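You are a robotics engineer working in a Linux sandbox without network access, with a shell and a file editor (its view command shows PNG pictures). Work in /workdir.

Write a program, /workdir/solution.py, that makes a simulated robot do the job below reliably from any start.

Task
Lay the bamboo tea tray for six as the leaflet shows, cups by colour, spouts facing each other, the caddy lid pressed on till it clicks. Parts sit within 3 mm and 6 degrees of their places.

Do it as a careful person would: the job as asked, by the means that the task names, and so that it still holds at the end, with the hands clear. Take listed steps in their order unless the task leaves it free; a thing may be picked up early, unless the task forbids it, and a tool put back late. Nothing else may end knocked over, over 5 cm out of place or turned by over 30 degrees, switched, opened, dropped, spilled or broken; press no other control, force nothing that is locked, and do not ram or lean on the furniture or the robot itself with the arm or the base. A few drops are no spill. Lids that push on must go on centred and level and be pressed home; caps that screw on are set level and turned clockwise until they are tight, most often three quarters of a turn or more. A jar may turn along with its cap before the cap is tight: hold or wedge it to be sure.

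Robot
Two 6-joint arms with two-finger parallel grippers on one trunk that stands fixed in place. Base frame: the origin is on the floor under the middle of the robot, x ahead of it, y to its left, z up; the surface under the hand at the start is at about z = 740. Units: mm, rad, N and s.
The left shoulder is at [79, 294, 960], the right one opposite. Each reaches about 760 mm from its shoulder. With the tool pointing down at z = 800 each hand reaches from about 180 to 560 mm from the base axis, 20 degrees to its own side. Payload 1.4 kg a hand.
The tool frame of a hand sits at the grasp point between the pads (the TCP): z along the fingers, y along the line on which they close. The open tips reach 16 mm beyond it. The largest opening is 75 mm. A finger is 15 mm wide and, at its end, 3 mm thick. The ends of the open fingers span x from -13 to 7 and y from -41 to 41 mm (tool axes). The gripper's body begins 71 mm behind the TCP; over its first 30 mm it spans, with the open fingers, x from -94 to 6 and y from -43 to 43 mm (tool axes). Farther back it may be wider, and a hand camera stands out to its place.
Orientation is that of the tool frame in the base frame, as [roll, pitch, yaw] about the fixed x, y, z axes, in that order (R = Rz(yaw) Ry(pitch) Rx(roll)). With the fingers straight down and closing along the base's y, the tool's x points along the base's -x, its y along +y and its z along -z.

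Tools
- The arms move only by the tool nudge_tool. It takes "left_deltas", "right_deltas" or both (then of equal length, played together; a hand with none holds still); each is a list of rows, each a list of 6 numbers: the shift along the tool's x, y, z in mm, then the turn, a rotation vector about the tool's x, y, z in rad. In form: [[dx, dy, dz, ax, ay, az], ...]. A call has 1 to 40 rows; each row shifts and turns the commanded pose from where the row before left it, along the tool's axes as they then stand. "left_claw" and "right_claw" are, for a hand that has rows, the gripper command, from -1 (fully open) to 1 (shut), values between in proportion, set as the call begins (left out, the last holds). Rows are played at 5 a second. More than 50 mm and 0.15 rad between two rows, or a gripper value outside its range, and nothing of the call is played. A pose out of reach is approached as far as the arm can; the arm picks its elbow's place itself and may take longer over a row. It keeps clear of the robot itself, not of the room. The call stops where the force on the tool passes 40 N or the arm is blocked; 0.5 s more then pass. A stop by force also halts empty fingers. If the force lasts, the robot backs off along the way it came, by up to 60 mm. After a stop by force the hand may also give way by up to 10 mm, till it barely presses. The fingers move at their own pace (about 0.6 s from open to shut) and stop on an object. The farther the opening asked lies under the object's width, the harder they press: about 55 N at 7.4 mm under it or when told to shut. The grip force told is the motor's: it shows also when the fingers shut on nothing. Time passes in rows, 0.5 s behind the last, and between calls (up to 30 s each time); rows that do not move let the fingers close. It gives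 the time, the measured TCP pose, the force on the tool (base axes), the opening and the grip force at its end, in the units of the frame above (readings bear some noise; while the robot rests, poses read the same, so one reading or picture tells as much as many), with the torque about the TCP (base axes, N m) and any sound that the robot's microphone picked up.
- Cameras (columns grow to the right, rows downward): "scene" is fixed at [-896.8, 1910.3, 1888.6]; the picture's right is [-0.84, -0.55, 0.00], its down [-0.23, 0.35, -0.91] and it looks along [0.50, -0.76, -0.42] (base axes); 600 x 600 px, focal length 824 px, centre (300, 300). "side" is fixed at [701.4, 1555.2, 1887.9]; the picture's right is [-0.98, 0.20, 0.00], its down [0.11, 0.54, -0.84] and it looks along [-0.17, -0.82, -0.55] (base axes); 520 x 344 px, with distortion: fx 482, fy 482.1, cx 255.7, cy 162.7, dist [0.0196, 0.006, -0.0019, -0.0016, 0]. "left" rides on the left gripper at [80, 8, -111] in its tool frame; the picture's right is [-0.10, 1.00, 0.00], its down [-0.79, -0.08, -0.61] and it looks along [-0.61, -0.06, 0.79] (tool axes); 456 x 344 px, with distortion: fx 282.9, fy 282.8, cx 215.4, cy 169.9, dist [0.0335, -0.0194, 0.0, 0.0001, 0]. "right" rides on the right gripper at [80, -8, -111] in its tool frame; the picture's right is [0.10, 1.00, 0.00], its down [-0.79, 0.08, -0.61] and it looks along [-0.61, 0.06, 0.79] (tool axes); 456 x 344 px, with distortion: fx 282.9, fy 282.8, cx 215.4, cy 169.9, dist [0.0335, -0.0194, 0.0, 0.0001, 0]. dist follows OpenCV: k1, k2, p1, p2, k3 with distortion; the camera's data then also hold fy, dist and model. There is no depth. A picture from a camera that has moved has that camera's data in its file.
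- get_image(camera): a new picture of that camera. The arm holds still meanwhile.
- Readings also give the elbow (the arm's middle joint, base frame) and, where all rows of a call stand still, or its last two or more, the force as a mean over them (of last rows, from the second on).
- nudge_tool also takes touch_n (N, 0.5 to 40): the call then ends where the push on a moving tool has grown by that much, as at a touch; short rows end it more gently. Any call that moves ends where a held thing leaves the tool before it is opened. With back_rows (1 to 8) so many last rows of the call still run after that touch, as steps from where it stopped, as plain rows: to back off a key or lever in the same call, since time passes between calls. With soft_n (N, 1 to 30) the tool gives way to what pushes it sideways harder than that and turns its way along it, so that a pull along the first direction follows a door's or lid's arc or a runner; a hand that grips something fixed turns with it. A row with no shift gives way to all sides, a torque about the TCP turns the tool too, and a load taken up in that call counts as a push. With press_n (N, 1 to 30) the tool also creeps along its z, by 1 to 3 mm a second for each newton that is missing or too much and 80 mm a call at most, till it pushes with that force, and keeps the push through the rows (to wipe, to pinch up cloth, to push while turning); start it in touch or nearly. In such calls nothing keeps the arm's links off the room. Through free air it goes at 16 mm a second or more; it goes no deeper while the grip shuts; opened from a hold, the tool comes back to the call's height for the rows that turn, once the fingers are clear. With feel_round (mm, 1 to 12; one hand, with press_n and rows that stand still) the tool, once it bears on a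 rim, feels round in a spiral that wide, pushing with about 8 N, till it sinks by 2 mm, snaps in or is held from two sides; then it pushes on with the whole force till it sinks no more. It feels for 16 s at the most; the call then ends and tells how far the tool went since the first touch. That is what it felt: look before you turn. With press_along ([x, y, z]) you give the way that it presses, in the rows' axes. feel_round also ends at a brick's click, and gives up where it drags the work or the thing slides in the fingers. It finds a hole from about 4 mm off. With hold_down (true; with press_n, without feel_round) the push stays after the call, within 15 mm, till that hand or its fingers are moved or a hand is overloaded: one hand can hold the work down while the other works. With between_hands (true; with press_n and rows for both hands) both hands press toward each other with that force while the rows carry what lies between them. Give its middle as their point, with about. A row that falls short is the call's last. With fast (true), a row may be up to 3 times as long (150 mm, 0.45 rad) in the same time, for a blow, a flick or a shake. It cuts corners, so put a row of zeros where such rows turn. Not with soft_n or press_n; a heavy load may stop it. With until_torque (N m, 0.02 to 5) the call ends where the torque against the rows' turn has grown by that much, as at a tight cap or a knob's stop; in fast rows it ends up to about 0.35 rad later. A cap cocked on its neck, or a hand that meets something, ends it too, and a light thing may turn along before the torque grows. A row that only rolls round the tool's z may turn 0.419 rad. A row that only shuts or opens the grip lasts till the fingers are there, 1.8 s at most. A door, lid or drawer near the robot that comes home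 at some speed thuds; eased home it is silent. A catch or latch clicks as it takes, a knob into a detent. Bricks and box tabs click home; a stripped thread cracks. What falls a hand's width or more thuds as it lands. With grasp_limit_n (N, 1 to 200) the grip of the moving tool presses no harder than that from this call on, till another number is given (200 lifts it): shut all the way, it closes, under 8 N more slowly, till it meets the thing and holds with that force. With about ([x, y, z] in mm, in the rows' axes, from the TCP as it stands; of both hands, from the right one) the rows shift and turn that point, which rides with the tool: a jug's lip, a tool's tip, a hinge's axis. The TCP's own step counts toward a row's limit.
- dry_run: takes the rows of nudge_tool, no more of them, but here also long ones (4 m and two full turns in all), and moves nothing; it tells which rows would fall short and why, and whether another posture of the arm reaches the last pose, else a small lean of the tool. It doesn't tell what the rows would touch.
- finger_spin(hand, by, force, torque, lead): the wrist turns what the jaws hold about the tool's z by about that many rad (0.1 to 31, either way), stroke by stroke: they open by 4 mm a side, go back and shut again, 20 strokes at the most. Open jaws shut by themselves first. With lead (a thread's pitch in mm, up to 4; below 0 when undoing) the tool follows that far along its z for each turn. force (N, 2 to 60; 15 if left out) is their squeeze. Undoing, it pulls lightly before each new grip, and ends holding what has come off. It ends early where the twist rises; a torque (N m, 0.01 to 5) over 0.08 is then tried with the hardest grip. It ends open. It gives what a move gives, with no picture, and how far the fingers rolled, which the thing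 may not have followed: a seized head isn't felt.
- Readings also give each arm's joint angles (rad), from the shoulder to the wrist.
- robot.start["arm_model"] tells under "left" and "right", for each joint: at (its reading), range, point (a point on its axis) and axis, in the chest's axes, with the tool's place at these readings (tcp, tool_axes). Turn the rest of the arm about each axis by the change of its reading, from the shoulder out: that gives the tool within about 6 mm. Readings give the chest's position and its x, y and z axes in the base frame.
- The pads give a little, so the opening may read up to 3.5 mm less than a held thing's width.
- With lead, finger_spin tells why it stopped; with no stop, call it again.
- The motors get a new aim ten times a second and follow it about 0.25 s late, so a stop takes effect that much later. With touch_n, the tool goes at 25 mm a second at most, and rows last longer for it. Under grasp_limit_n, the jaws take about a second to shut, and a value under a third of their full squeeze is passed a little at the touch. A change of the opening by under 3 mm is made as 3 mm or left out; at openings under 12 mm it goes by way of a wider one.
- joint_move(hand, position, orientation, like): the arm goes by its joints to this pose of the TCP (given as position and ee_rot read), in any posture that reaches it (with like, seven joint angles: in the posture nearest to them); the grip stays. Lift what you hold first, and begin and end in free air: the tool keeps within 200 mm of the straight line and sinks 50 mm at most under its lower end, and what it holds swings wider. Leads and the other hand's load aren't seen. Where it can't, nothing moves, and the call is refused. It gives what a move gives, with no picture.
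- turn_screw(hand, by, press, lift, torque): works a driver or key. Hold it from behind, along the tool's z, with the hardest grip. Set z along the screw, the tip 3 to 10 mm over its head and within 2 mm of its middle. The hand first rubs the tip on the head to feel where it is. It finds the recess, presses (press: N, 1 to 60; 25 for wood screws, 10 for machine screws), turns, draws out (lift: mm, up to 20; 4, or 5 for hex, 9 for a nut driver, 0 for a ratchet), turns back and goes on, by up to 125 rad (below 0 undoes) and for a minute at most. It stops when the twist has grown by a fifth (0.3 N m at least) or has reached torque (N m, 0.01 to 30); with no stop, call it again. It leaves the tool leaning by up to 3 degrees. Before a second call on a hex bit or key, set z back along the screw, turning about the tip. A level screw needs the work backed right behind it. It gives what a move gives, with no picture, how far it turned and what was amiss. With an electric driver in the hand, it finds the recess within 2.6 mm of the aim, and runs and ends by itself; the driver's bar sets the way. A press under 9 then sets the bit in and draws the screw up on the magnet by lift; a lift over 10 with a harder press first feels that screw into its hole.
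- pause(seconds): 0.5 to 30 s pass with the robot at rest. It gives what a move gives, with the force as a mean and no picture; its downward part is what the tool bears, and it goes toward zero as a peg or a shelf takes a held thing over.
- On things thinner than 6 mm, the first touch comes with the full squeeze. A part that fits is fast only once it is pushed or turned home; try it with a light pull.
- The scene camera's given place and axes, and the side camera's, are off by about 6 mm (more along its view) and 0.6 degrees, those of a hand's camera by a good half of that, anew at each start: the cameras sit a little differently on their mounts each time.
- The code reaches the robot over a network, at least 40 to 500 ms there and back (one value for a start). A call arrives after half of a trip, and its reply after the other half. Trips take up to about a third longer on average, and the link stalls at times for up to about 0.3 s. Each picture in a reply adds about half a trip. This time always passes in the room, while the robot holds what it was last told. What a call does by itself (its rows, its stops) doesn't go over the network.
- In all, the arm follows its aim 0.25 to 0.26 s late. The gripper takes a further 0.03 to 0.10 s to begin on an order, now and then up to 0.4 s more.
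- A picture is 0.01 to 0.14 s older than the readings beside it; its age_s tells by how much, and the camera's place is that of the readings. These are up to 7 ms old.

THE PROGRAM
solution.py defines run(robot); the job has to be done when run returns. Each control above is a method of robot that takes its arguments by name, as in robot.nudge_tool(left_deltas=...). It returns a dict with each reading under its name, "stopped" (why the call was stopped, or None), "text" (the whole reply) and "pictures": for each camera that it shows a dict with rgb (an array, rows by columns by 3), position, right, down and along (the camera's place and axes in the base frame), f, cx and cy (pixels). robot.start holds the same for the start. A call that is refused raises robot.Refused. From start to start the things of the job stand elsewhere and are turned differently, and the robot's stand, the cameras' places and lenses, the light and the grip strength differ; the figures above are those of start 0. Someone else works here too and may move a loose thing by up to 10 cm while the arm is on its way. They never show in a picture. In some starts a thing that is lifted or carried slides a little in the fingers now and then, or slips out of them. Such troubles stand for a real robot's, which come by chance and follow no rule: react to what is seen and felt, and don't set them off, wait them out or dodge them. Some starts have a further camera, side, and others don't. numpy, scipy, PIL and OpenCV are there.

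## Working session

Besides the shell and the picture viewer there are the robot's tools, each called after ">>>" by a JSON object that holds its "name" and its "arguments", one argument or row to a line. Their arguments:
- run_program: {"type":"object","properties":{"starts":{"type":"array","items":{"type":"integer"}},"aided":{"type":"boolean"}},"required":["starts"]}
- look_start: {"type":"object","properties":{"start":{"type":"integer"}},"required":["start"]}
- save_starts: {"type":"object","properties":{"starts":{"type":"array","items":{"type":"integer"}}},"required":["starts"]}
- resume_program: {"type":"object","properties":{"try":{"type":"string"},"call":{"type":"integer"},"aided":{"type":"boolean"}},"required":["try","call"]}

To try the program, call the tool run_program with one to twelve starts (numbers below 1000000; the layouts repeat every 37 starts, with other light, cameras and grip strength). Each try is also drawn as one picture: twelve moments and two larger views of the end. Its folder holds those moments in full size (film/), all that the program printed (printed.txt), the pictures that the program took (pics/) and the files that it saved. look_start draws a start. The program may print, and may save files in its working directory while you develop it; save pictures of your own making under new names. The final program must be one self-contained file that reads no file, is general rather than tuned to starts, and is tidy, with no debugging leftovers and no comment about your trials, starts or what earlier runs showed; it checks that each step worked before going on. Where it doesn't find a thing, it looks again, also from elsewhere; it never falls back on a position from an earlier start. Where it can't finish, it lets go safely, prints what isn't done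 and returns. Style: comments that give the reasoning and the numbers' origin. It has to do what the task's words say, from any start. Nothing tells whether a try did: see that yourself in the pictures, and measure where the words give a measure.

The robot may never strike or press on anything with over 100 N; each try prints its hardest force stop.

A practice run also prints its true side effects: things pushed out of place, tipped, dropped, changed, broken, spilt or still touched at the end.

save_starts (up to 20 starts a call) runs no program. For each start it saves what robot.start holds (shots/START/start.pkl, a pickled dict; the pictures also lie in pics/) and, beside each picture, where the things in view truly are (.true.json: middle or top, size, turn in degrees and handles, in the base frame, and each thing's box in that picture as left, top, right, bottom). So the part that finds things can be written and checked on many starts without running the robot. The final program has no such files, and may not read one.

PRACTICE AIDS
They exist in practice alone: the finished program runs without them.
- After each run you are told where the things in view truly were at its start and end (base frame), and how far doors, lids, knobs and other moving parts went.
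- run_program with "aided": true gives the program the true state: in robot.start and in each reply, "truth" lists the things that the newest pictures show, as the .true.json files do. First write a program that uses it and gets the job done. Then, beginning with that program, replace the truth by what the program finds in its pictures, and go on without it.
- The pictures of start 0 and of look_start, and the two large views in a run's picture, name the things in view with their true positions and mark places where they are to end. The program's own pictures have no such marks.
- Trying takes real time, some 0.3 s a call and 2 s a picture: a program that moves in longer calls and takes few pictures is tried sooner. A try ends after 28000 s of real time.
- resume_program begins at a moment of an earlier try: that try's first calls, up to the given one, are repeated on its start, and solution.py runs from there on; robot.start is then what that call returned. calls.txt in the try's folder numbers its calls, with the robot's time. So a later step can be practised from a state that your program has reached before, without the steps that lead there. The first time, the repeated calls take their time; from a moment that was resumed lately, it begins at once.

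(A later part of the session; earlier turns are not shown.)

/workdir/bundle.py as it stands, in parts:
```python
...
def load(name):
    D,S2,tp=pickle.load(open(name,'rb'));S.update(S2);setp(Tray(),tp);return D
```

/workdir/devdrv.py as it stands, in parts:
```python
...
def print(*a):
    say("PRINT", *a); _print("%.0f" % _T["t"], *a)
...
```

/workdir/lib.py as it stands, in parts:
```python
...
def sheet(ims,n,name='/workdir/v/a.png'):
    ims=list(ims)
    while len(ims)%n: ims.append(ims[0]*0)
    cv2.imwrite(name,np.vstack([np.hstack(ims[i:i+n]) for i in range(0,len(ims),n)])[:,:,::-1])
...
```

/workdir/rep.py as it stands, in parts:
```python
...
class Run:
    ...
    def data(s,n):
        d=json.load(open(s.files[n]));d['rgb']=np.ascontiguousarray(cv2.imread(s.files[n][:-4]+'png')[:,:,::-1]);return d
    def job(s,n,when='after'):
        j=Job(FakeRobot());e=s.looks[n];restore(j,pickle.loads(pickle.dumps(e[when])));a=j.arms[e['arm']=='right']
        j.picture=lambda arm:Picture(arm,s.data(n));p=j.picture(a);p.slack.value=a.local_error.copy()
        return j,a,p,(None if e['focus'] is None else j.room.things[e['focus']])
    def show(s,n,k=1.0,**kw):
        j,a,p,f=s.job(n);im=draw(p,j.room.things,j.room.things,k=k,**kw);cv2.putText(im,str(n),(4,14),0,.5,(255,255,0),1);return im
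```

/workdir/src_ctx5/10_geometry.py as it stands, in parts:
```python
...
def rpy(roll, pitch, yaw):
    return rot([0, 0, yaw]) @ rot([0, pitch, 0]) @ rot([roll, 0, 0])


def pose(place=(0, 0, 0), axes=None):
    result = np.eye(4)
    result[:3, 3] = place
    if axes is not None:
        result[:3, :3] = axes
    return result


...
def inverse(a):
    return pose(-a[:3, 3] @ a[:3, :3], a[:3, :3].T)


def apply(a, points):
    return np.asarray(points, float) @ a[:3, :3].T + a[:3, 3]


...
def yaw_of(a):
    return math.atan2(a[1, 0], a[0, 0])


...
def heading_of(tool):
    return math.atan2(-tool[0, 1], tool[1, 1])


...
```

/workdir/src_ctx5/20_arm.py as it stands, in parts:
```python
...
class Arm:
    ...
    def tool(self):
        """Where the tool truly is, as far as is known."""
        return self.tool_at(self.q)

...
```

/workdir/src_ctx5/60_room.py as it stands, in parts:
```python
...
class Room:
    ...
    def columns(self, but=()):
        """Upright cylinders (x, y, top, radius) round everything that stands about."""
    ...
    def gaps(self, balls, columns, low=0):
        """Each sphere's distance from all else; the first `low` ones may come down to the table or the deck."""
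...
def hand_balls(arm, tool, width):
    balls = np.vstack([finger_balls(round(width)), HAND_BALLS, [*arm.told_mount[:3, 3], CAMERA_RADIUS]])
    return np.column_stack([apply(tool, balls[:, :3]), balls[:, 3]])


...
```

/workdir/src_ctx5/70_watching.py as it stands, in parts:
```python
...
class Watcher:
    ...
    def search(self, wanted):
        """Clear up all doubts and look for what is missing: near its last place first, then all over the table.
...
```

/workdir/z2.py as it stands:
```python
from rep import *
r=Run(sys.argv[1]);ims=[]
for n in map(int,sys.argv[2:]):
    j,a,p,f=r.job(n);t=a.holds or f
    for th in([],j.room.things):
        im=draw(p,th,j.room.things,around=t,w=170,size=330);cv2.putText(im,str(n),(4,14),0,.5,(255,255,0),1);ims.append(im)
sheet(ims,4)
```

```bash
cd /workdir && sed -n '/PLAN teapot lid/,/#131 /p' runs/015_start1/dev.txt | grep -v "move" | cut -c1-170 | tail -24; rm -f v/a.png; python3 z2.py 015_start1 105 107 111 113 126 130
```

```text
1419.2 #853   look tool[ 0.4 -0.7  0.1] held[ 0.  -0.4 -0.2][ 0.4 -0.2  0.1] sup 45/56 | over seat(rad,tan,z)[ 1.7 -5.1  1.8] lean 0.9 tray 80/82 
1422.4 #855   look tool[-0.3 -0.  -0.2] held[-0.  0. -0.][ 0. -0.  0.] sup 45/56 | over seat(rad,tan,z)[ 3.  -0.7  1.2] lean 1.2 tray 81/87 
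1425.8 #857   look tool[-0.1  0.1 -0. ] held[0.1 0.2 0. ][-0.3  0.2 -0.1] sup 41/57 | over seat(rad,tan,z)[-1.   0.2 -2.8] lean 0.2 tray 79/82 
1427.2 #858   sink 0.9
1428.2 #859   grip 60 -> 59.5 force [ 0.  -0.5  0. ]
1430.2 #861   look tool[ 1.   0.7 -1.5] focus[0.3 0.5 0.4] sup 56/66 tray 85/87 
1430.2 #861 SITS green cup True [-0.6  0.3 -0. ] nominal 0.4 lean 0.1  dips 4
1430.2 #861 PLAN white cup [241.  236.7 740.2] left cost 0.6 tilt 0.10 
1439.0 #864   look tool[-2.6  0.3 -1.5] focus[ 0.3 -0.2  0. ] sup 56/70 tray 18/21 
1444.2 #868   grip 0 -> 47.5 force [ 0.  -1.4  1.5]
1449.7 #871   look tool[-0.8 -0.6 -0.6] held[-3.3  0.7 -1. ][ 0.4  0.8 -0. ] sup 44/61 | over seat(rad,tan,z)[ 4.7  0.4 76.3] lean 1.4 tray 68/77 
1451.8 #873   look tool[-0.1  0.7 -0.6] held[ 0.4  0.2 -0.5][-0.5  0.1  0.1] sup 46/60 | over seat(rad,tan,z)[-3.4 -5.5 18. ] lean 1.9 tray 59/91 
1451.8 #873   run-up [15.  0.] q [-89.5  89.7 110.   99.2  -2.2  -7.3]
1454.9 #875   look tool[0.3 0.1 1. ] held[-0.1 -0.   0.1][ 0.1  0.  -0. ] sup 45/60 | over seat(rad,tan,z)[-0.8 -2.3 -1.7] lean 1.2 tray 40/69 
1458.0 #877   look tool[-0.2  0.1 -0.2] held[-0.  0. -0.][-0.1 -0.   0. ] sup 45/60 | over seat(rad,tan,z)[-0.7 -1.4 -2.5] lean 0.9 tray 38/62 
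1459.4 #878   sink 1.2
1460.3 #879   grip 60 -> 59.5 force [ 0.3 -0.5  0.4]
1462.3 #881   look tool[ 0.2 -0.6 -1.2] focus[2.2 1.  1.4] sup 70/75 tray 59/91 
1462.3 #881 SITS white cup True [ 0.7  0.1 -0. ] nominal 1.0 lean 0.0  dips 2
1465.0 #883   look tool[ 0.3  0.1 -0.6] tray 69/78 
1467.2 #885   look tool[-0.5 -0.3 -0.8] tray 109/139 
1472.4 #888   look tool[-1.4 -0.2  0.9] tray 118/149 
1474.6 #890   look tool[-1.1 -0.8  0.6] tray 65/80 
1478.1 #892 PRINT The tray is laid.
```

```bash
cd /workdir && sed -n '/#96 /,/#131 /p' runs/015_start1/dev.txt | grep -v "move" | cut -c1-170 | head -20; ls v/a.png
```

```text
 173.6 #96   look tool[-1.5  0.9 -0.6] focus[-0.5 -0.7 -0.1] sup 43/64 tray 62/80 
 179.0 #100   grip 0 -> 14.2 force [ 0.9 -0.7  2.9]
 183.3 #103   look tool[-0.5 -0.3 -0.3] held[ 0.6  0.2 -1.1][-0.5 -0.8  0.1] sup 59/66 | over seat(rad,tan,z)[ 1.2 -3.6 41.3] lean 0.5 tray 150/197 
 184.8 #105   look tool[-0.1  0.6 -0.5] held[ 0.4 -0.  -0.6][ 0.3  0.2 -0. ] sup 56/67 | over seat(rad,tan,z)[-2.9 -6.2 16.8] lean 0.6 tray 172/227 
 184.8 #105   run-up [15.  0.] q [-62.9  82.9 105.7 101.2   0.5  -2.8]
 187.8 #107   look tool[0.3 0.  0.5] held[-0.2 -0.   0.2][-0.   0.2  0. ] sup 47/67 | over seat(rad,tan,z)[ 0.6 -1.9 -5.9] lean 0.5 tray 171/224 
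 189.0 #108   sink 1.0
 190.0 #109   grip 26 -> 26.2 force [ 0.  -0.1  0. ]
 192.0 #111   look tool[-0.  -0.4 -0.1] focus[-0.2 -0.3  2.1] sup 51/65 tray 161/209 
 192.0 #111 SITS teapot lid False [ 1.9 -1.3  2. ] nominal 0.9 lean 2.6  dips 1
 192.0 #111 PRINT The teapot lid does not sit; trying again.
 192.0 #111 PLAN teapot lid [456.4  27.  814.6] left cost 0.3 tilt 0.20 
 194.8 #113   look tool[0.7 0.1 1.2] focus[-0.1  0.5  0.3] sup 49/64 tray 162/210 
 200.2 #117   grip 0 -> 14.2 force [ 1.6 -0.9  2.5]
 203.3 #120   look tool[-0.8  0.  -2.2] held[-0.7  0.   0.2][-0.2 -2.2  0. ] sup 54/65 | over seat(rad,tan,z)[-0.3  1.2 38.1] lean 2.2 tray 153/196 
 205.3 #122   look tool[ 0.2 -0.1  1.3] held[ 0.4  0.  -0.6][ 0.2 -0.2 -0. ] sup 56/65 | over seat(rad,tan,z)[-1.8 -6.4 20.1] lean 0.2 tray 163/217 
 205.3 #122   run-up [15.  0.] q [-63.4  78.1 114.1  93.9   1.3  -2.6]
 208.2 #124   look tool[-1.1 -0.6  0.6] held[ 0.1 -0.   0. ][-0.6  0.3  0.1] sup 55/65 | over seat(rad,tan,z)[ 1.3 -4.1  1. ] lean 0.7 tray 170/221 
 211.5 #126   look tool[ 0.9  0.8 -0.6] held[ 0. -0.  0.][ 0.3  0.3 -0.1] sup 45/65 | over seat(rad,tan,z)[-0.  -1.1 -5.1] lean 0.3 tray 174/225 
 212.7 #127   sink 1.5
v/a.png
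```

```bash
cd /workdir && sed -i 's/w=170,size=330/w=int(os.environ.get("W",170)),size=330/' z2.py; rm -f v/a.png; W=110 python3 z2.py 015_start1 105 107 111 113 126 130
```

```text
(no output)
```

View /workdir/v/a.png

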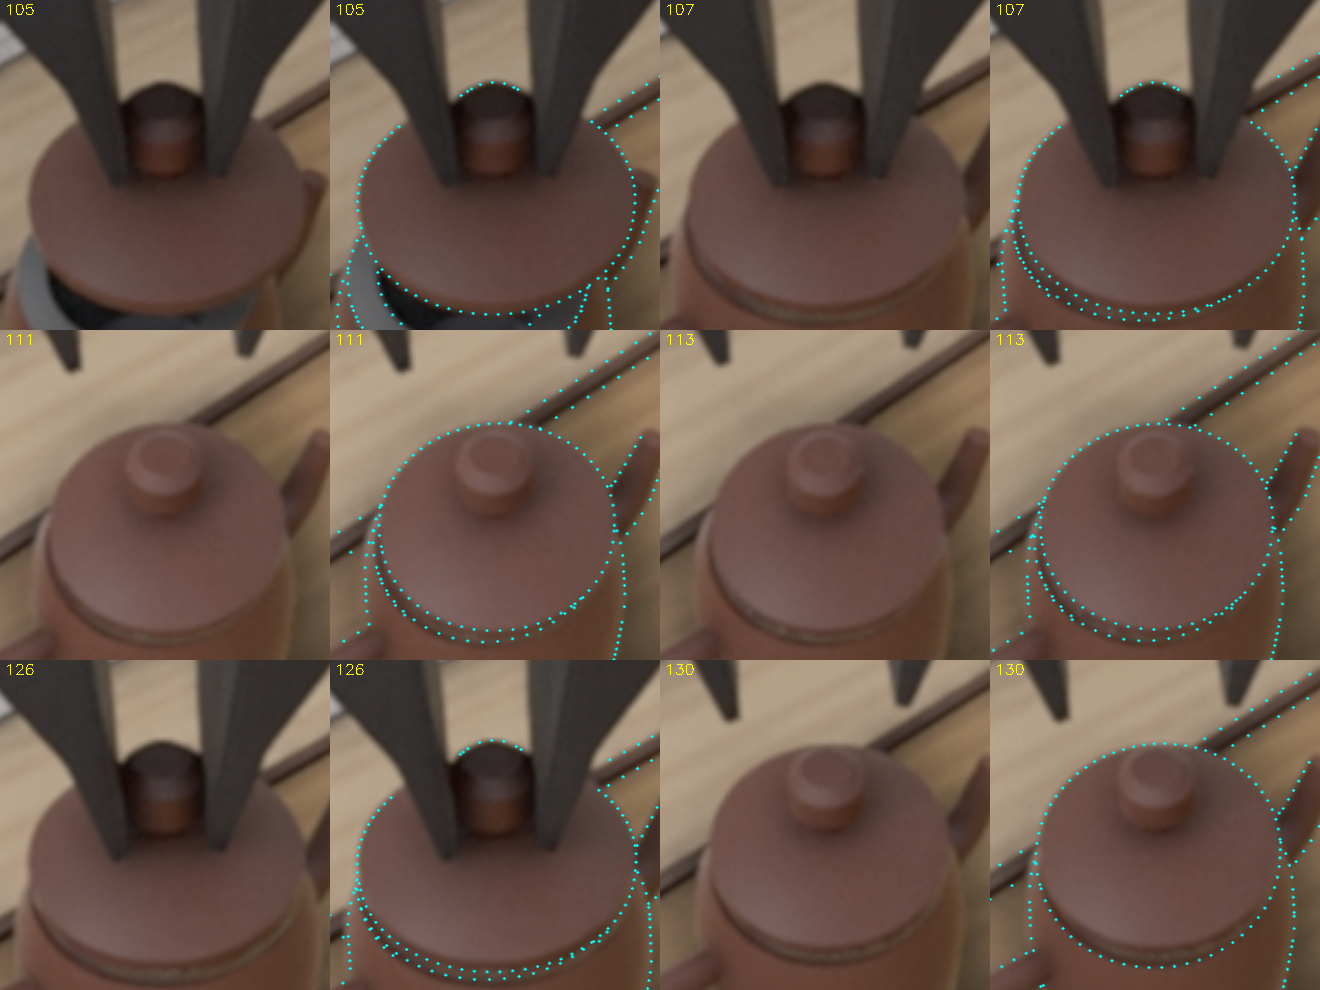

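```bash
cd /workdir && cat > z3.py <<'E'
import re,sys,glob,numpy as np
np.set_printoptions(precision=1,suppress=True,linewidth=200)
V=lambda s:np.array(s.split(),float)
R=[]
for f in sorted(glob.glob(f'/workdir/runs/{sys.argv[1]}/dev.txt')):
    cur=None
    for l in open(f):
        if ' PLAN ' in l: m=re.search(r'PLAN (.*?) \[.*\] (left|right) cost (\S+) tilt (\S+)',l);name,arm,tilt=m[1],m[2],float(m[4]);cur=None
        if 'run-up' in l: m=re.findall(r'\[(.*?)\]',l);cur=dict(s=f.split('/')[-2][9:],name=name,arm=arm,tilt=tilt,step=V(m[0]),q=V(m[1]),d=[],e=[]);R.append(cur);err=None
        elif cur and 'touch' in l and 'move' in l: m=re.findall(r'\[(.*?)\]',l);err=V(m[0])
        elif cur and 'over seat' in l and err is not None: cur['d'].append(V(re.search(r'z\)\[(.*?)\]',l)[1]));cur['e'].append(err);err=None
        if 'SITS' in l or 'PRINT' in l: cur=None
R=[r for r in R if r['d']]
for k in range(4):
    for sg in(1,-1):
        D=np.array([r['d'][k] for r in R if len(r['d'])>k and np.sign(r['step'][0])==sg]);E=np.array([r['e'][k] for r in R if len(r['d'])>k and np.sign(r['step'][0])==sg])
        if len(D)>2: print(k,sg,len(D),'seen med',np.median(D,0),'mad',1.48*np.median(abs(D-np.median(D,0)),0),'read',np.median(E,0),1.48*np.median(abs(E-np.median(E,0)),0))
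for n in sorted({r['name'] for r in R}): print(n,[len(r['d']) for r in R if r['name']==n][:40])
for r in R:
    if r['name'] in('brush','caddy lid'): print(r['s'],r['name'],r['tilt'],r['q'][2],*r['d'][:7])
E
python3 z3.py '015_*'
```

```text
0 1 214 seen med [ 0.1 -1.9 -1.1] mad [1.3 1.6 3.1] read [ 0.5 -1.9  5.3] [1.3 1.  3. ]
0 -1 5 seen med [-5.7  2.7 13. ] mad [3.3 5.  0.7] read [-3.7  3.5 18.7] [3.7 3.8 1. ]
1 1 136 seen med [-0.1 -1.  -1.6] mad [1.  1.  3.4] read [ 0.  -1.5  5.2] [0.9 1.  3.4]
1 -1 3 seen med [ 0.   1.4 11.8] mad [3.  3.  2.4] read [-0.3  0.4 18. ] [3.6 1.  0.1]
2 1 72 seen med [ 0.2 -0.8 -0.7] mad [1.6 1.1 4.4] read [ 0.3 -1.1  6.3] [1.3 1.  3.8]
3 1 46 seen med [-0.3 -0.2 -0.6] mad [1.6 1.  6. ] read [-0.6 -0.3  6.7] [1.7 1.1 5.4]
blue cup [1, 1, 1, 1, 2, 1, 1, 1, 1, 1, 1, 1, 1, 1, 1, 1]
brush [2, 1, 8, 5, 5, 4, 2, 2]
caddy [2, 2, 1, 2, 3, 2, 1, 1]
caddy lid [2, 2, 3, 2, 4, 2, 1, 2]
green cup [2, 1, 1, 4, 3, 1, 4, 2, 1, 2, 3, 3, 1, 1, 2, 1]
infuser [1, 1, 1, 2, 2, 1, 4, 2]
pitcher [2, 3, 1, 2, 2, 3, 3]
stand [1, 4, 14, 7, 1, 14, 14, 1, 14, 2, 14, 14, 1, 1, 14, 14, 1, 2, 14, 2, 4, 2, 14, 3, 3, 1, 2, 14, 2, 1, 2, 2, 14, 2, 2, 1, 4, 3, 1, 10]
strainer [1, 1, 1, 2, 3, 2, 2, 4]
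teapot [9, 2, 3, 6, 4, 2, 5, 3]
teapot lid [1, 3, 1, 2, 1, 1, 1, 1, 2, 2, 2, 1, 2, 1, 2, 2, 1]
white cup [1, 1, 1, 2, 2, 3, 2, 1, 2, 1, 1, 3, 1, 1, 1]
0 caddy lid 0.4 145.4 [-2.2 -4.  -0. ] [-0.7 -0.7 -2.7]
0 brush 0.5 96.8 [ 4.8 -4.3  1.3] [ 0.7 -0.5 -6.3]
1 caddy lid 0.1 126.8 [ 0.  -4.2 -0.4] [ 0.5 -0.  -6.3]
1 brush 0.5 83.8 [ 0.2 -0.3 -4.1]
2 caddy lid 0.5 137.8 [ 1.9 -2.3  0. ] [ 3.  -1.9 -0.6] [-0.8 -0.  -5.1]
2 brush 0.7 96.0 [ 2.3 -4.8  0.5] [-0.2  0.8 -0.9] [ 1.5 -3.   0.1] [-1.1 -0.8 -0.1] [ 0.2 -0.5 -0.3] [-2.1  0.3 -0.2] [-2.6 -1.8  0. ]
3 caddy lid 0.78 156.8 [-0.5 -3.5 -0. ] [-0.3 -0.9 -1.4]
3 brush 0.6 84.7 [ 2.4 -4.7  1. ] [-3.1 -2.   1.3] [ 1.3  0.  -0.7] [-36.2  -1.6  -9.3] [-27.4  -0.8  -7.1]
4 caddy lid 0.3 92.6 [ 0.  -3.2  2.7] [-1.2 -1.4 -1.6] [-0.5 -1.2 -0.4] [-0.4 -0.8 -2.6]
4 brush 0.6 81.8 [ 2.5 -1.8 -0.3] [ 1.1 -4.1  0.6] [-2.4 -2.8  1.2] [-40.1  -0.1 -13.5] [-29.2  -2.5 -13.3]
5 caddy lid 0.4 167.7 [ 1.8 -4.   0.1] [-0.7 -0.8 -1.1]
5 brush 0.7 71.0 [ 7.2 -2.8  0.5] [ 0.5 -4.6  0.4] [-1.5 -3.5  0.2] [-36.1   0.4 -14.1]
6 caddy lid 0.7 171.2 [ 0.8  0.1 -1.7]
6 brush 0.2 134.1 [-0.9 -1.5 -0.4] [-1.  -0.1 -1.6]
7 caddy lid 0.5 153.2 [ 0.2 -2.6  0.3] [-1.   0.4 -5.7]
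7 brush 0.5 87.0 [ 0.7 -0.8 -1.2] [ 0.4 -0.7 -1.8]
```

```bash
cd /workdir && show(){ sed -n "/#$2 /,/#$3 /p" runs/015_start$1/dev.txt | cut -c1-${4:-165} | sed 's/over seat(rad,tan,z)//'; }; echo S3; show 3 145 176; echo S6; show 6 203 208; echo S7; show 7 143 148
```

```text
S3
 286.4 #145   look tool[-3.1  1.1 -1.2] focus[0. 0. 0.] sup 8/123 tray 0/0 ['strainer']
 286.4 #145 PRINT Trying again, as the strainer is not where it was.
 286.4 #145 SEARCH ['strainer'] ['strainer'] {}
 289.6 #146   move 8 err [ 0.7 -0.8  1.5] turn 6 
 289.6 #147   look tool[-0.5  1.   0.4] focus[0. 0. 0.] sup 3/64 tray 31/36 ['strainer']
 291.8 #148   move 3 err [-0.3  0.2 -0.4] turn 9 
 291.8 #149   look tool[-0.2 -0.3 -0.2] focus[0. 0. 0.] sup 3/68 tray 25/30 ['strainer']
 294.2 #150   move 3 err [ 1.1 -0.6  0.2] turn 8 
 294.2 #151   look tool[-0.7 -0.6  0. ] tray 28/33 
 294.2 #151 SEARCHED {}
 294.2 #151 PLAN strainer [ 441.  -422.1  740. ] right cost 1.8 tilt 0.50 
 300.0 #152   move 15 err [1.6 8.1 2.6] turn 47 
 300.0 #153   look tool[ 0.3  1.5 -1.8] focus[ 0.2 -1.4  0.1] sup 98/125 tray 0/0 
 302.0 #154   move 3 err [ 3.  10.3  5.1] turn 48 
 303.4 #155   move 3 err [ 3.7 10.2  5.6] turn 42 
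 305.6 #156   move 7 err [-19.8   7.8 -19.4] turn 96 
 305.6 #156 PRINT Trying again, as a finger has met something.
 305.6 #156 SEARCH ['strainer'] ['strainer'] {}
 309.8 #157   move 15 err [-4.7 -2.7  3.9] turn 76 
 309.8 #158   look tool[-0.5  2.6  0.4] focus[-0.8  1.4 -0. ] sup 53/63 tray 0/0 
 309.8 #158 SEARCHED {}
 309.8 #158 PLAN strainer [ 440.5 -422.1  740.1] right cost 2.1 tilt 0.50 
 314.6 #159   REPLY stopped in row 14 (right hand): the force on the tool passed its limit at 40 N (the readings are from after the stop); the commanded pose is now 
 314.6 #159   move 18 err [0. 0. 0.] turn 0 
 314.6 #159 PRINT Trying again, as the right arm was stopped.
 314.6 #159 PLAN strainer [ 440.5 -422.1  740.1] right cost 2.1 tilt 0.50 
 319.6 #160   move 15 err [-0.6 -0.2  1.5] turn 6 
 319.6 #161   look tool[-2.2  0.2 -1.3] focus[0.8 0.2 0.1] sup 84/124 tray 0/0 
 321.6 #162   move 3 err [-1.1 -0.6 -1.6] turn 9 
 322.9 #163   move 3 err [ 1.  -0.7  1.5] turn 7 
 324.1 #164   move 2 err [-0.5 -0.5  0.6] turn 6 
 325.8 #165   grip 0 -> 56.7 force [-0.4  0.4  0.5]
 328.0 #166   move 7 err [-1.  -0.2  1. ] turn 5 
 333.6 #167   move 24 err [ 0.2 -4.9 -0.7] turn 12 
 333.6 #168   look tool[ 1.8  1.3 -0.2] held[ 0.2 -0.1 -1.3][-0.3  0.4  0.1] sup 84/103 | [ 1.8 -5.1 40.4] lean 0.7 tray 71/92 
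 335.9 #169   move 3 err [-1.2  3.2 -3.3] turn 11 
 335.9 #170   look tool[-0.9 -0.7  0.3] held[ 0.1 -0.1 -0.3][ 0.  -0.1 -0. ] sup 87/102 | [-2.1 -5.6 17.4] lean 0.9 tray 77/97 
 335.9 #170   run-up [15.  0.] q [ 47.3  99.8  86.4  82.   17.7 -31.8]
 339.4 #171   move 9 err [ 0.5 -1.2  0.8] turn 10 touch [ 1.  -0.2  0.4]
 339.4 #172   look tool[-0.3 -0.3  0.1] held[-0.1 -0.   0.4][-0.   0.1 -0. ] sup 84/98 | [ 0.2 -0.7 -6.8] lean 0.7 tray 98/126 
 341.1 #173   move 1 err [ 0.2 -0.9  1.4] turn 10 touch [0.9 0.1 0.3]
 341.1 #173   sink 0.6
 342.3 #174   grip 69 -> 68.7 force [ 1.  -0.3  1. ]
 344.4 #175   move 7 err [ 0.6 -0.2 -1.9] turn 10 
 344.4 #176   look tool[0.8 0.4 2.3] focus[-1.9 -1.7 -0.7] sup 108/128 tray 43/113 
S6
 379.6 #203   move 11 err [1.3 0.9 2.3] turn 13 
 383.2 #204   move 14 err [ -4.2   1.6 -13.9] turn 29 
 383.2 #205   look tool[ 0.5 -0.6 -1.9] focus[0.  0.4 0.1] sup 65/83 tray 0/0 
 385.1 #206   move 3 err [ 0.2  0.8 -2.4] turn 2 
 386.9 #207   move 5 err [ 3.4  0.9 10.5] turn 14 
 389.0 #208   move 7 err [2.1 0.7 6. ] turn 20 
S7
 262.6 #143   look tool[1.3 0.4 0.2] focus[-0.8 -0.8  0.9] sup 91/115 tray 136/172 
 262.6 #143 SITS strainer True [-0.1  0.5 -0. ] nominal 0.8 lean 0.0  dips 4
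 262.6 #143 PLAN caddy [ 661.2 -285.9  740.2] right cost 1.7 tilt 0.50 
 267.2 #144   move 12 err [-0.7  3.9 -5.4] turn 15 
 267.2 #145   look tool[-0.7 -0.2 -0.7] focus[-0.1  0.1 -0. ] sup 156/187 tray 0/0 
 268.9 #146   move 3 err [ 1.1  0.5 -0.5] turn 2 
 270.2 #147   move 3 err [-3.7  0.2 -5.2] turn 15 
 272.5 #148   move 7 err [ 2.7 -0.2 12.3] turn 23 
```

```bash
cd /workdir && cat > z4.py <<'E'
from rep import *
r=Run(sys.argv[1]);ims=[]
for n in map(int,sys.argv[2:]):
    j,a,p,f=r.job(n);R=j.room;T=a.tool()
    print(n,a.name,'tool',T[:3,3],'heading %.2f'%heading_of(T),'q',a.q,'goal',a.goal,'right %.0f near %.0f left %.0f'%(R.right,R.near,R.left),'leaflet',R.leaflet[:2,3],'%.2f'%yaw_of(R.leaflet))
    B=hand_balls(a,T,a.width);g=R.gaps(B,R.columns(but=[f] if f else []));k=g.argmin();print('   min gap %.1f'%g[k],'ball',apply(inverse(T),B[k,:3]),B[k,3],'at',B[k,:3])
    ims.append(r.show(n))
sheet(ims,3)
E
rm -f v/a.png; python3 z4.py 015_start3 145 147 151 153 158 161; grep -n "^15[2-9] " runs/015_start3/calls.txt | cut -c1-200
```

```text
145 right tool [ 340.25 -400.09  807.89] heading -0.27 q [-0.35  0.12  2.5   0.05  0.04 -0.09] goal [-0.36  0.11  2.49  0.05  0.04 -0.09] right -466 near 282 left 464 leaflet [732.  12.] -0.03
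   min gap 26.8 ball [-89.25 -40.25 -58.  ] 4.747466666666667 at [ 378.95 -452.45  901.22]
147 right tool [ 261.15 -372.68  931.9 ] heading -0.34 q [-0.35 -0.11  2.11  1.05  0.01 -0.03] goal [-0.34 -0.12  2.12  1.05  0.01 -0.02] right -466 near 282 left 464 leaflet [732.  12.] -0.03
   min gap 28.4 ball [  80.4   -7.9 -109.9] 23.0 at [ 172.72 -350.22 1033.29]
151 right tool [ 261.51 -374.21  930.24] heading -0.35 q [-0.35 -0.11  2.12  1.04  0.01 -0.03] goal [-0.34 -0.11  2.12  1.04  0.01 -0.02] right -466 near 282 left 464 leaflet [732.  12.] -0.03
   min gap 28.6 ball [  80.4   -7.9 -109.9] 23.0 at [ 172.64 -351.   1031.08]
153 right tool [ 438.49 -411.47  812.37] heading -0.22 q [-0.31  0.39  2.1   0.14  0.06 -0.09] goal [-0.32  0.4   2.1   0.15  0.03 -0.07] right -466 near 282 left 464 leaflet [732.  12.] -0.03
   min gap 16.5 ball [-89.25 -39.75 -58.  ] 4.747466666666667 at [ 477.71 -462.79  905.85]
158 right tool [ 345.14 -392.69  934.37] heading -0.38 q [-0.31  0.21  1.76  1.08 -0.03  0.05] goal [-0.31  0.23  1.76  1.06  0.01 -0.02] right -466 near 282 left 464 leaflet [732.  12.] -0.03
   min gap 18.3 ball [-89.25 -42.25 -58.  ] 4.747466666666667 at [ 407.57 -460.95 1001.89]
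161 right tool [ 436.91 -415.01  811.84] heading -1.48 q [-0.2   0.55  1.82  0.63 -0.47  1.22] goal [-0.2   0.56  1.82  0.63 -0.47  1.22] right -466 near 282 left 464 leaflet [732.  12.] -0.03
   min gap 9.8 ball [-89.25 -40.25 -58.  ] 4.747466666666667 at [ 401.15 -469.46  905.15]
152:152 300.0 s nudge_tool
153:153 300.2 s get_image
154:154 302.0 s nudge_tool
155:155 303.4 s nudge_tool
156:156 305.6 s nudge_tool
157:157 309.8 s nudge_tool
158:158 310.1 s get_image
159:159 314.6 s nudge_tool
```

View /workdir/v/a.png

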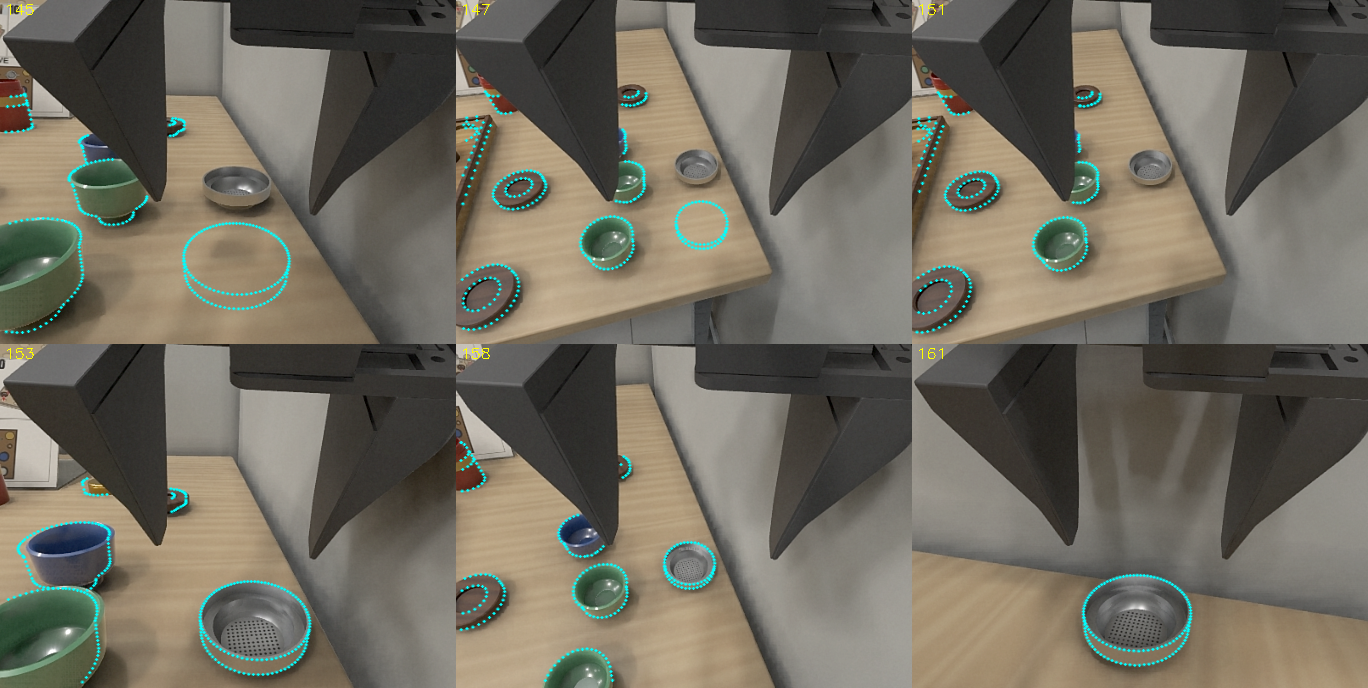

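```bash
cd /workdir && ls runs/015_start3/film; python3 - <<'E'
import cv2,glob
for f in sorted(glob.glob('/workdir/runs/015_start3/film/*'))[:2]+glob.glob('/workdir/start0/pics/*.png'): print(f,cv2.imread(f).shape)
E
cat > z5.py <<'E'
from lib import *
# the hand model over the fixed cameras' pictures at the starts
ims=[]
for s in range(24):
    S=pickle.load(open(f'shots/{s}/start.pkl','rb'))
    if 'side' not in S['pictures']: continue
    d=S['pictures']['side'];C=np.array([d['right'],d['down'],d['along']]);pos=np.array(d['position'])
    for h in('left',):
        T=pose(S[h+'_position'],rpy(*S[h+'_ee_rot']));pr=lambda X:(lambda c:c[...,:2]/c[...,2:]*d['f']+[d['cx'],d['cy']])((X-pos)@C.T)
        c=pr(apply(T,[-30,0,-110]));k=4;M=np.array([[k,0,170-k*c[0]],[0,k,190-k*c[1]]])
        im=cv2.warpAffine((255*(d['rgb']/255.)**.6).astype('u1'),M,(340,380),flags=cv2.INTER_CUBIC);ims.append(im)
sheet(ims[:8],4)
E
rm -f v/a.png; python3 z5.py
```

```text
00_0s.png
01_57s.png
02_142s.png
03_197s.png
04_306s.png
05_471s.png
06_724s.png
07_947s.png
08_1171s.png
09_1370s.png
10_1688s.png
11_2036s.png
/workdir/runs/015_start3/film/00_0s.png (400, 640, 3)
/workdir/runs/015_start3/film/01_57s.png (400, 640, 3)
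/workdir/start0/pics/000_scene.png (600, 600, 3)
/workdir/start0/pics/000_left.png (344, 456, 3)
/workdir/start0/pics/000_right.png (344, 456, 3)
/workdir/start0/pics/000_side.png (344, 520, 3)
```

View /workdir/v/a.png

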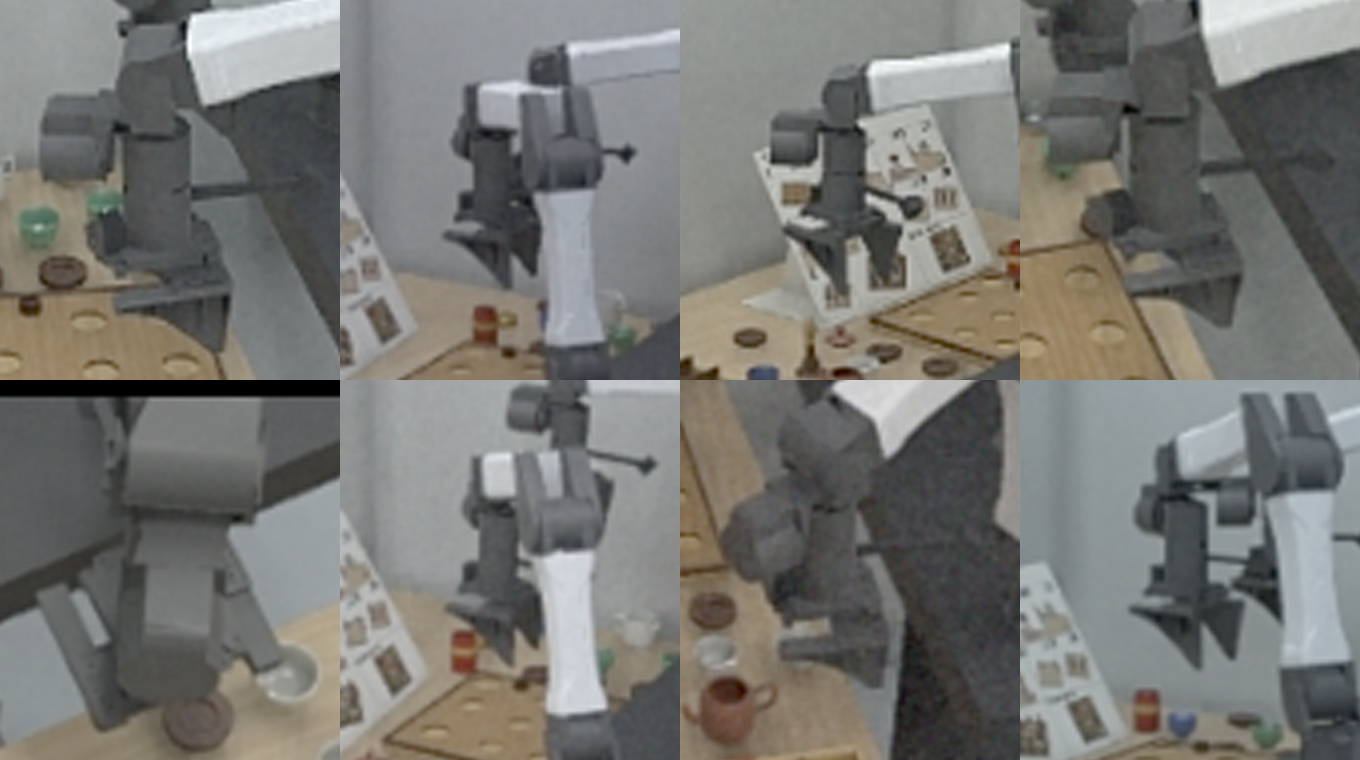

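```bash
cd /workdir && show(){ sed -n "/#$2 /,/#$3 /p" runs/015_start$1/dev.txt | cut -c1-${4:-165} | sed 's/over seat(rad,tan,z)//'; }; echo S4; show 4 1222 1237; echo S2; show 2 138 175 | grep -v "move.*turn [0-9]* $"
```

```text
S4
2065.9 #1222   look tool[ 0.5  0.  -0.1] held[-0.4 -0.2 -0.4][ 0.3 -2.5  0.1] sup 71/114 | [-16.4  -3.5   2.4] lean 8.4 tray 1/7 
2069.6 #1223   move 11 err [-9.6 -3.5 12.8] turn 12 touch [ 0.4 -2.6  2.9]
2069.6 #1224   look tool[1.5 0.3 0.2] held[-0.6  0.2 -0.2][0.1 8.  0.2] sup 69/110 | [-56.8  -4.2   2.1] lean 8.2 tray 71/110 
2073.5 #1225   move 11 err [-7.4  3.6 17.7] turn 5 touch [-1.1 -0.3  5.8]
2073.5 #1226   look tool[-0.7  0.3 -0.4] held[-0.5 -0.4 -0.2][ 1.8 -3.   0.3] sup 78/111 | [-20.1   4.    9.2] lean 3.7 tray 1/26 
2077.2 #1227   move 11 err [ 0.6  0.5 11.2] turn 19 touch [-2.1 -1.6  3.5]
2077.2 #1228   look tool[-0.7 -0.3 -0.1] held[-0.3 -0.4 -0.3][ 2.2 -0.2  0.3] sup 77/111 | [-25.9   0.2   2. ] lean 2.6 tray 23/34 
2081.0 #1229   move 11 err [ 1.3  1.3 10.8] turn 20 touch [ 0.  -0.8  6.6]
2081.0 #1230   look tool[-0.1 -0.1  0.6] held[-0.2  0.2  0.5][-0.3  0.1 -0. ] sup 79/111 | [-26.5   1.6   1.3] lean 1.0 tray 31/41 
2083.6 #1231   REPLY stopped in row 6 (right hand): the force on the tool passed its limit at 50 N (the readings are from after the stop); the commanded pose is now 
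2083.6 #1231   move 9 err [0. 0. 0.] turn 0 touch [-2.5 -1.4  2.9]
2084.6 #1232   grip 0 -> 53.7 force [-2.7 -2.1  2.9]
2084.6 #1232 PRINT Trying again, as the right arm was stopped.
2084.6 #1232 PLAN stand [418.7 -12.  756.6] right cost 1.8 tilt 0.20 
2088.8 #1233   move 16 err [ -4.2   2.6 -19.2] turn 48 
2088.8 #1234   look tool[ 1.4  1.  -0.9] held[ 1.2 -0.1  2.5][-1.6  3.7 -0.1] sup 77/113 | [-2.5  1.1 23.6] lean 5.5 tray 34/51 
2091.0 #1235   move 3 err [-1.6  2.7  5.2] turn 4 
2091.0 #1236   look tool[-1.4 -1.2 -0.6] held[ 0.1  0.  -0.1][-0.2  0.2 -0. ] sup 83/112 | [-4.6 -4.6 24.8] lean 0.6 tray 27/39 ['strainer']
2091.0 #1236 PRINT Trying again, as the strainer is not where it was.
2091.0 #1236 SEARCH ['stand'] ['strainer'] {'brush': 1}
2095.9 #1237   move 17 err [-2.  -1.   1.1] turn 11 
S2
 293.9 #139   look tool[-0.2  0.   0.1] tray 48/57 
 297.8 #141   look tool[-1.   0.3  0.3] tray 97/121 ['strainer']
 302.9 #143   look tool[ 0.1 -0.   0.5] tray 45/53 ['strainer']
 310.2 #145   look tool[-0.5  0.1 -0.5] tray 106/125 ['strainer']
 315.5 #147   look tool[-0.9 -0.6 -0.7] tray 0/0 ['strainer']
 320.8 #149   look tool[-0.8  0.4 -0.4] tray 0/0 ['strainer']
 326.2 #151   look tool[ 0.4 -0.1 -0.1] tray 0/0 ['strainer']
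 332.8 #153   look tool[ 0.2 -0.1 -0.3] tray 97/121 ['strainer']
 332.8 #153 SEARCHED {}
 332.8 #153 PLAN pitcher [618.2  54.5 740. ] left cost 9.7 tilt 0.60 via [397.  -62.9 762. ]
 343.0 #155   look tool[ 0.9  0.1 -0.1] focus[0. 0. 0.] sup 41/183 tray 95/110 ['strainer', 'pitcher']
 343.0 #155 PRINT Trying again, as the strainer is not where it was.
 343.0 #155 SEARCH ['pitcher'] ['strainer', 'pitcher'] {}
 349.6 #158   look tool[-0.9  0.1 -0.1] focus[-1.2  4.5 -0. ] sup 33/65 tray 56/68 ['pitcher']
 353.5 #160   look tool[ 0.2 -0.2  0.7] focus[0. 0. 0.] sup 26/95 tray 186/234 ['pitcher']
 356.3 #162   look tool[ 0.4 -0.2 -0.3] focus[0. 0. 0.] sup 25/109 tray 136/166 ['pitcher']
 359.1 #164   look tool[ 0.   0.3 -0.7] tray 178/230 
 364.1 #166   look tool[0.1 0.1 1. ] tray 155/192 
 372.2 #168   look tool[-0.4 -0.1 -0.6] tray 149/185 
 379.8 #170   look tool[ 0.2  0.1 -0.2] tray 178/242 
 392.2 #173   look tool[ 0.4 -0.1  0.3] tray 202/251 
```

```bash
cd /workdir && grep -E "SURVEY|PLAN|SEARCH|PRINT" runs/015_start2/dev.txt | head -24 | cut -c1-150; python3 - <<'E'
from rep import *
r=Run('015_start2');e=[e for e in r.L if e['kind']=='fill'][0]['before']
for t in e['things']: print(t[0],t[1][:3,3],end='; ')
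print(e['room'])
ns=sorted(r.files)[:20]
ims=[np.ascontiguousarray(r.data(n)['rgb'][::-1,::-1]) for n in ns[11:20]]
for im,n in zip(ims,ns[11:]): cv2.putText(im,str(n),(4,14),0,.5,(255,255,0),1)
sheet(ims,3)
E
```

```text
  80.3 #41 SURVEY True ({}, array([452.4, -16.2]), -89)
  80.3 #41 PLAN teapot [395.3 383.  739.8] left cost 0.9 tilt 0.40 
 148.3 #62 PLAN infuser [290.  401.9 740. ] left cost 1.1 tilt 0.40 
 186.6 #81 PLAN teapot lid [584.9 199.9 740.1] left cost 0.7 tilt 0.40 
 220.0 #100 PRINT The teapot lid does not sit; trying again.
 220.0 #100 PLAN teapot lid [535.9  68.1 813.7] left cost 0.8 tilt 0.40 
 229.5 #105 PRINT Trying again, as a finger has met something.
 229.5 #105 SEARCH ['teapot lid'] ['teapot lid'] {}
 231.2 #107 SEARCHED {}
 231.2 #107 PLAN teapot lid [536.3  67.6 813.1] left cost 0.9 tilt 0.40 
 262.9 #125 PLAN pitcher [ 385.5 -407.4  739.9] right cost 2.0 tilt 0.40 
 287.0 #135 PRINT Trying again, as the pitcher slipped out of the fingers.
 287.0 #135 SEARCH ['pitcher'] [] {'pitcher': 1}
 332.8 #153 SEARCHED {}
 332.8 #153 PLAN pitcher [618.2  54.5 740. ] left cost 9.7 tilt 0.60 via [397.  -62.9 762. ]
 343.0 #155 PRINT Trying again, as the strainer is not where it was.
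 343.0 #155 SEARCH ['pitcher'] ['strainer', 'pitcher'] {}
 524.6 #207 SEARCHED {'pitcher': 1}
 524.6 #207 PRINT Trying again, as no pitcher can be found.
 524.6 #207 SEARCH ['pitcher'] [] {'pitcher': 1}
 627.1 #241 SEARCHED {'pitcher': 1}
 627.1 #241 PRINT Trying again, as no pitcher can be found.
 627.1 #241 SEARCH ['pitcher'] [] {'pitcher': 1}
 732.9 #275 SEARCHED {'pitcher': 1}
tray [452.39 -16.18 739.99]; holder [118.  44.  22.]; caddy [ 569.84 -217.15  740.22]; teapot [395.29 383.02 739.81]; infuser [290.05 401.89 740.02]; stand [ 496.13 -226.87  740.11]; pitcher [ 385.59 -407.22  739.81]; stand [490.04 202.28 740.07]; stand [ 388.73 -222.05  740.08]; stand [387.28 188.51 739.98]; stand [ 568.98 -388.86  740.09]; white cup [445.3  296.83 740.23]; stand [689.7  293.4  739.99]; brush stand [534.55 314.   740.07]; blue cup [529.38 414.71 740.05]; white cup [293.22 302.98 740.07]; teapot lid [585.17 199.89 740.12]; blue cup [ 483.71 -326.55  739.88]; caddy lid [ 662.93 -303.75  740.06]; green cup [ 285.2  -237.79  739.71]; strainer [ 308.17 -373.43  739.88]; green cup [ 407.5  -306.53  739.77]; brush [534.31 314.21 744.92]; {'right': np.float32(-466.0), 'near': np.float32(234.0), 'left': np.float32(464.0), 'leaflet': array([[  1.  ,  -0.03,   0.  , 652.  ],
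       [  0.03,   1.  ,   0.  , -40.  ],
       [  0.  ,   0.  ,   1.  , 740.  ],
       [  0.  ,   0.  ,   0.  ,   1.  ]])}
```

View /workdir/v/a.png

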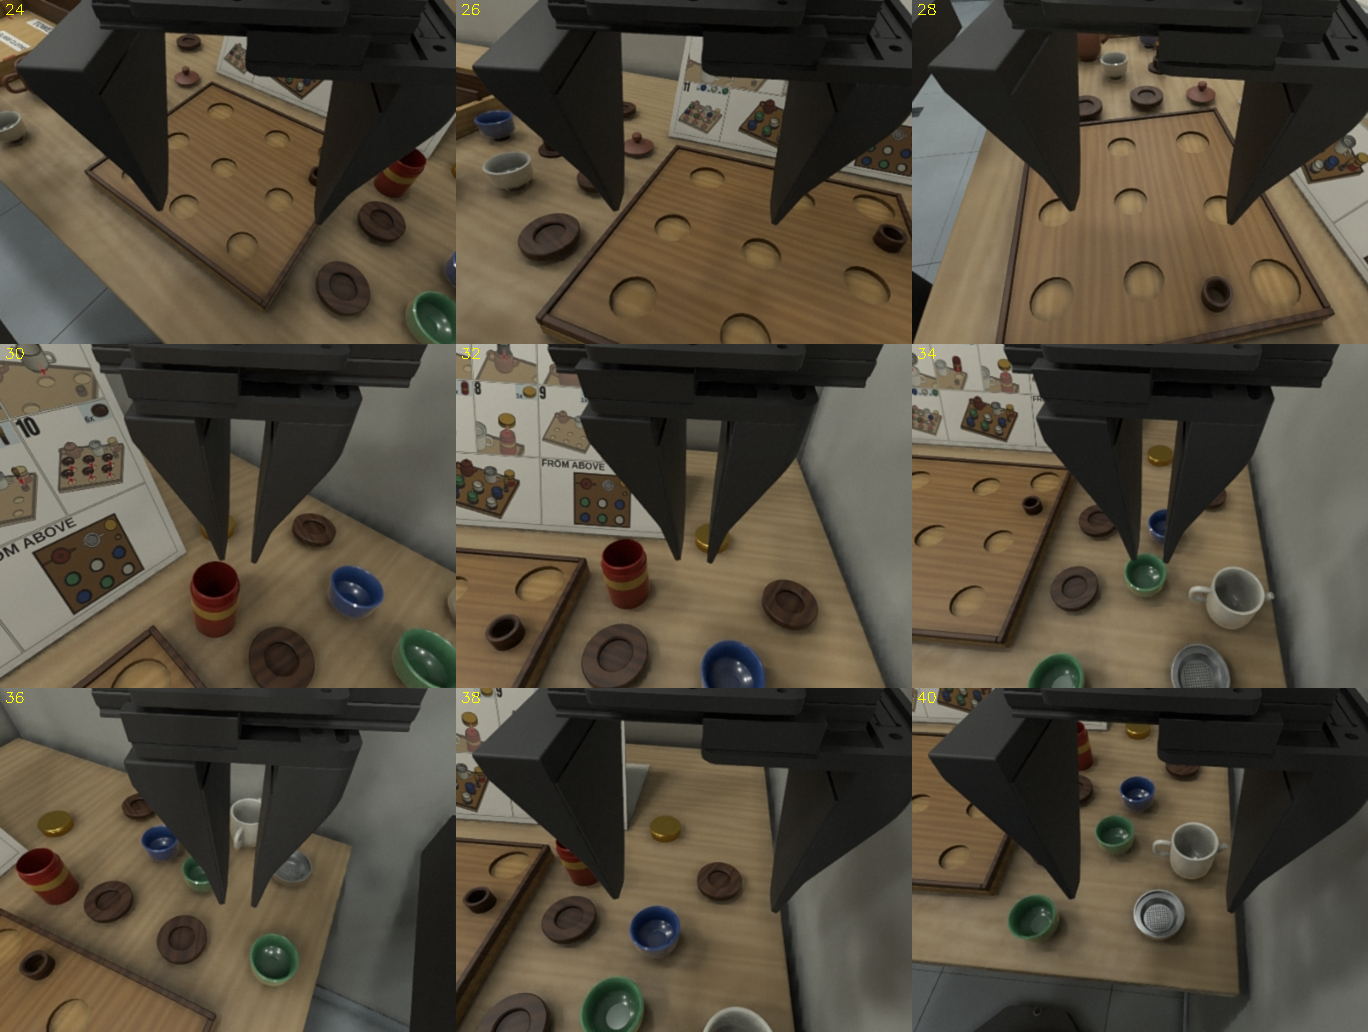

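```bash
cd /workdir && grep -c slipped runs/015_start*/dev.txt; sed -n "/#125 /,/#137 /p" runs/015_start2/dev.txt | cut -c1-170;  python3 - <<'E'
from rep import *
r=Run('015_start2')
sheet([r.show(n) for n in (137,139,141,143,155,158)],3)
E
```

```text
runs/015_start0/dev.txt:0
runs/015_start1/dev.txt:3
runs/015_start2/dev.txt:1
runs/015_start3/dev.txt:0
runs/015_start4/dev.txt:0
runs/015_start5/dev.txt:0
runs/015_start6/dev.txt:0
runs/015_start7/dev.txt:1
 262.9 #125   look tool[ 0.4 -0.  -0.4] focus[-0.6  0.5  0.9] sup 50/70 tray 141/174 
 262.9 #125 SITS teapot lid True [0.6 0.4 0. ] nominal 1.4 lean 0.1  dips 2
 262.9 #125 PLAN pitcher [ 385.5 -407.4  739.9] right cost 2.0 tilt 0.40 
 268.4 #126   move 13 err [-2.6  2.9  1.3] turn 8 
 273.0 #127   move 18 err [-0.2 -0.3  0.1] turn 7 
 273.0 #128   look tool[-2.7  0.4 -1.1] focus[ 0.3 -0.3  0.1] sup 130/157 tray 0/0 
 275.3 #129   move 3 err [ 0.9 -0.2  0.1] turn 7 
 276.8 #130   move 3 err [-0.8  0.  -1.1] turn 5 
 278.1 #131   move 2 err [-0.4  0.5 -1.5] turn 9 
 280.1 #132   grip 0 -> 53.0 force [0.8 0.1 1.4]
 282.4 #133   move 7 err [-3.8  1.2 -2.9] turn 12 
 285.8 #134   REPLY stopped in row 6 (right hand): the held thing left the tool; the commanded pose is now the measured one ['heard: thud']
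 285.8 #134   move 33 err [0. 0. 0.] turn 0 
 287.0 #135   grip 0 -> 0.0 force [-0.9  0.7 -0.1]
 287.0 #135 PRINT Trying again, as the pitcher slipped out of the fingers.
 287.0 #135 SEARCH ['pitcher'] [] {'pitcher': 1}
 290.6 #136   move 13 err [ 0.5  1.1 -0.2] turn 5 
 290.6 #137   look tool[-0.4 -0.   0.2] tray 67/76 
```

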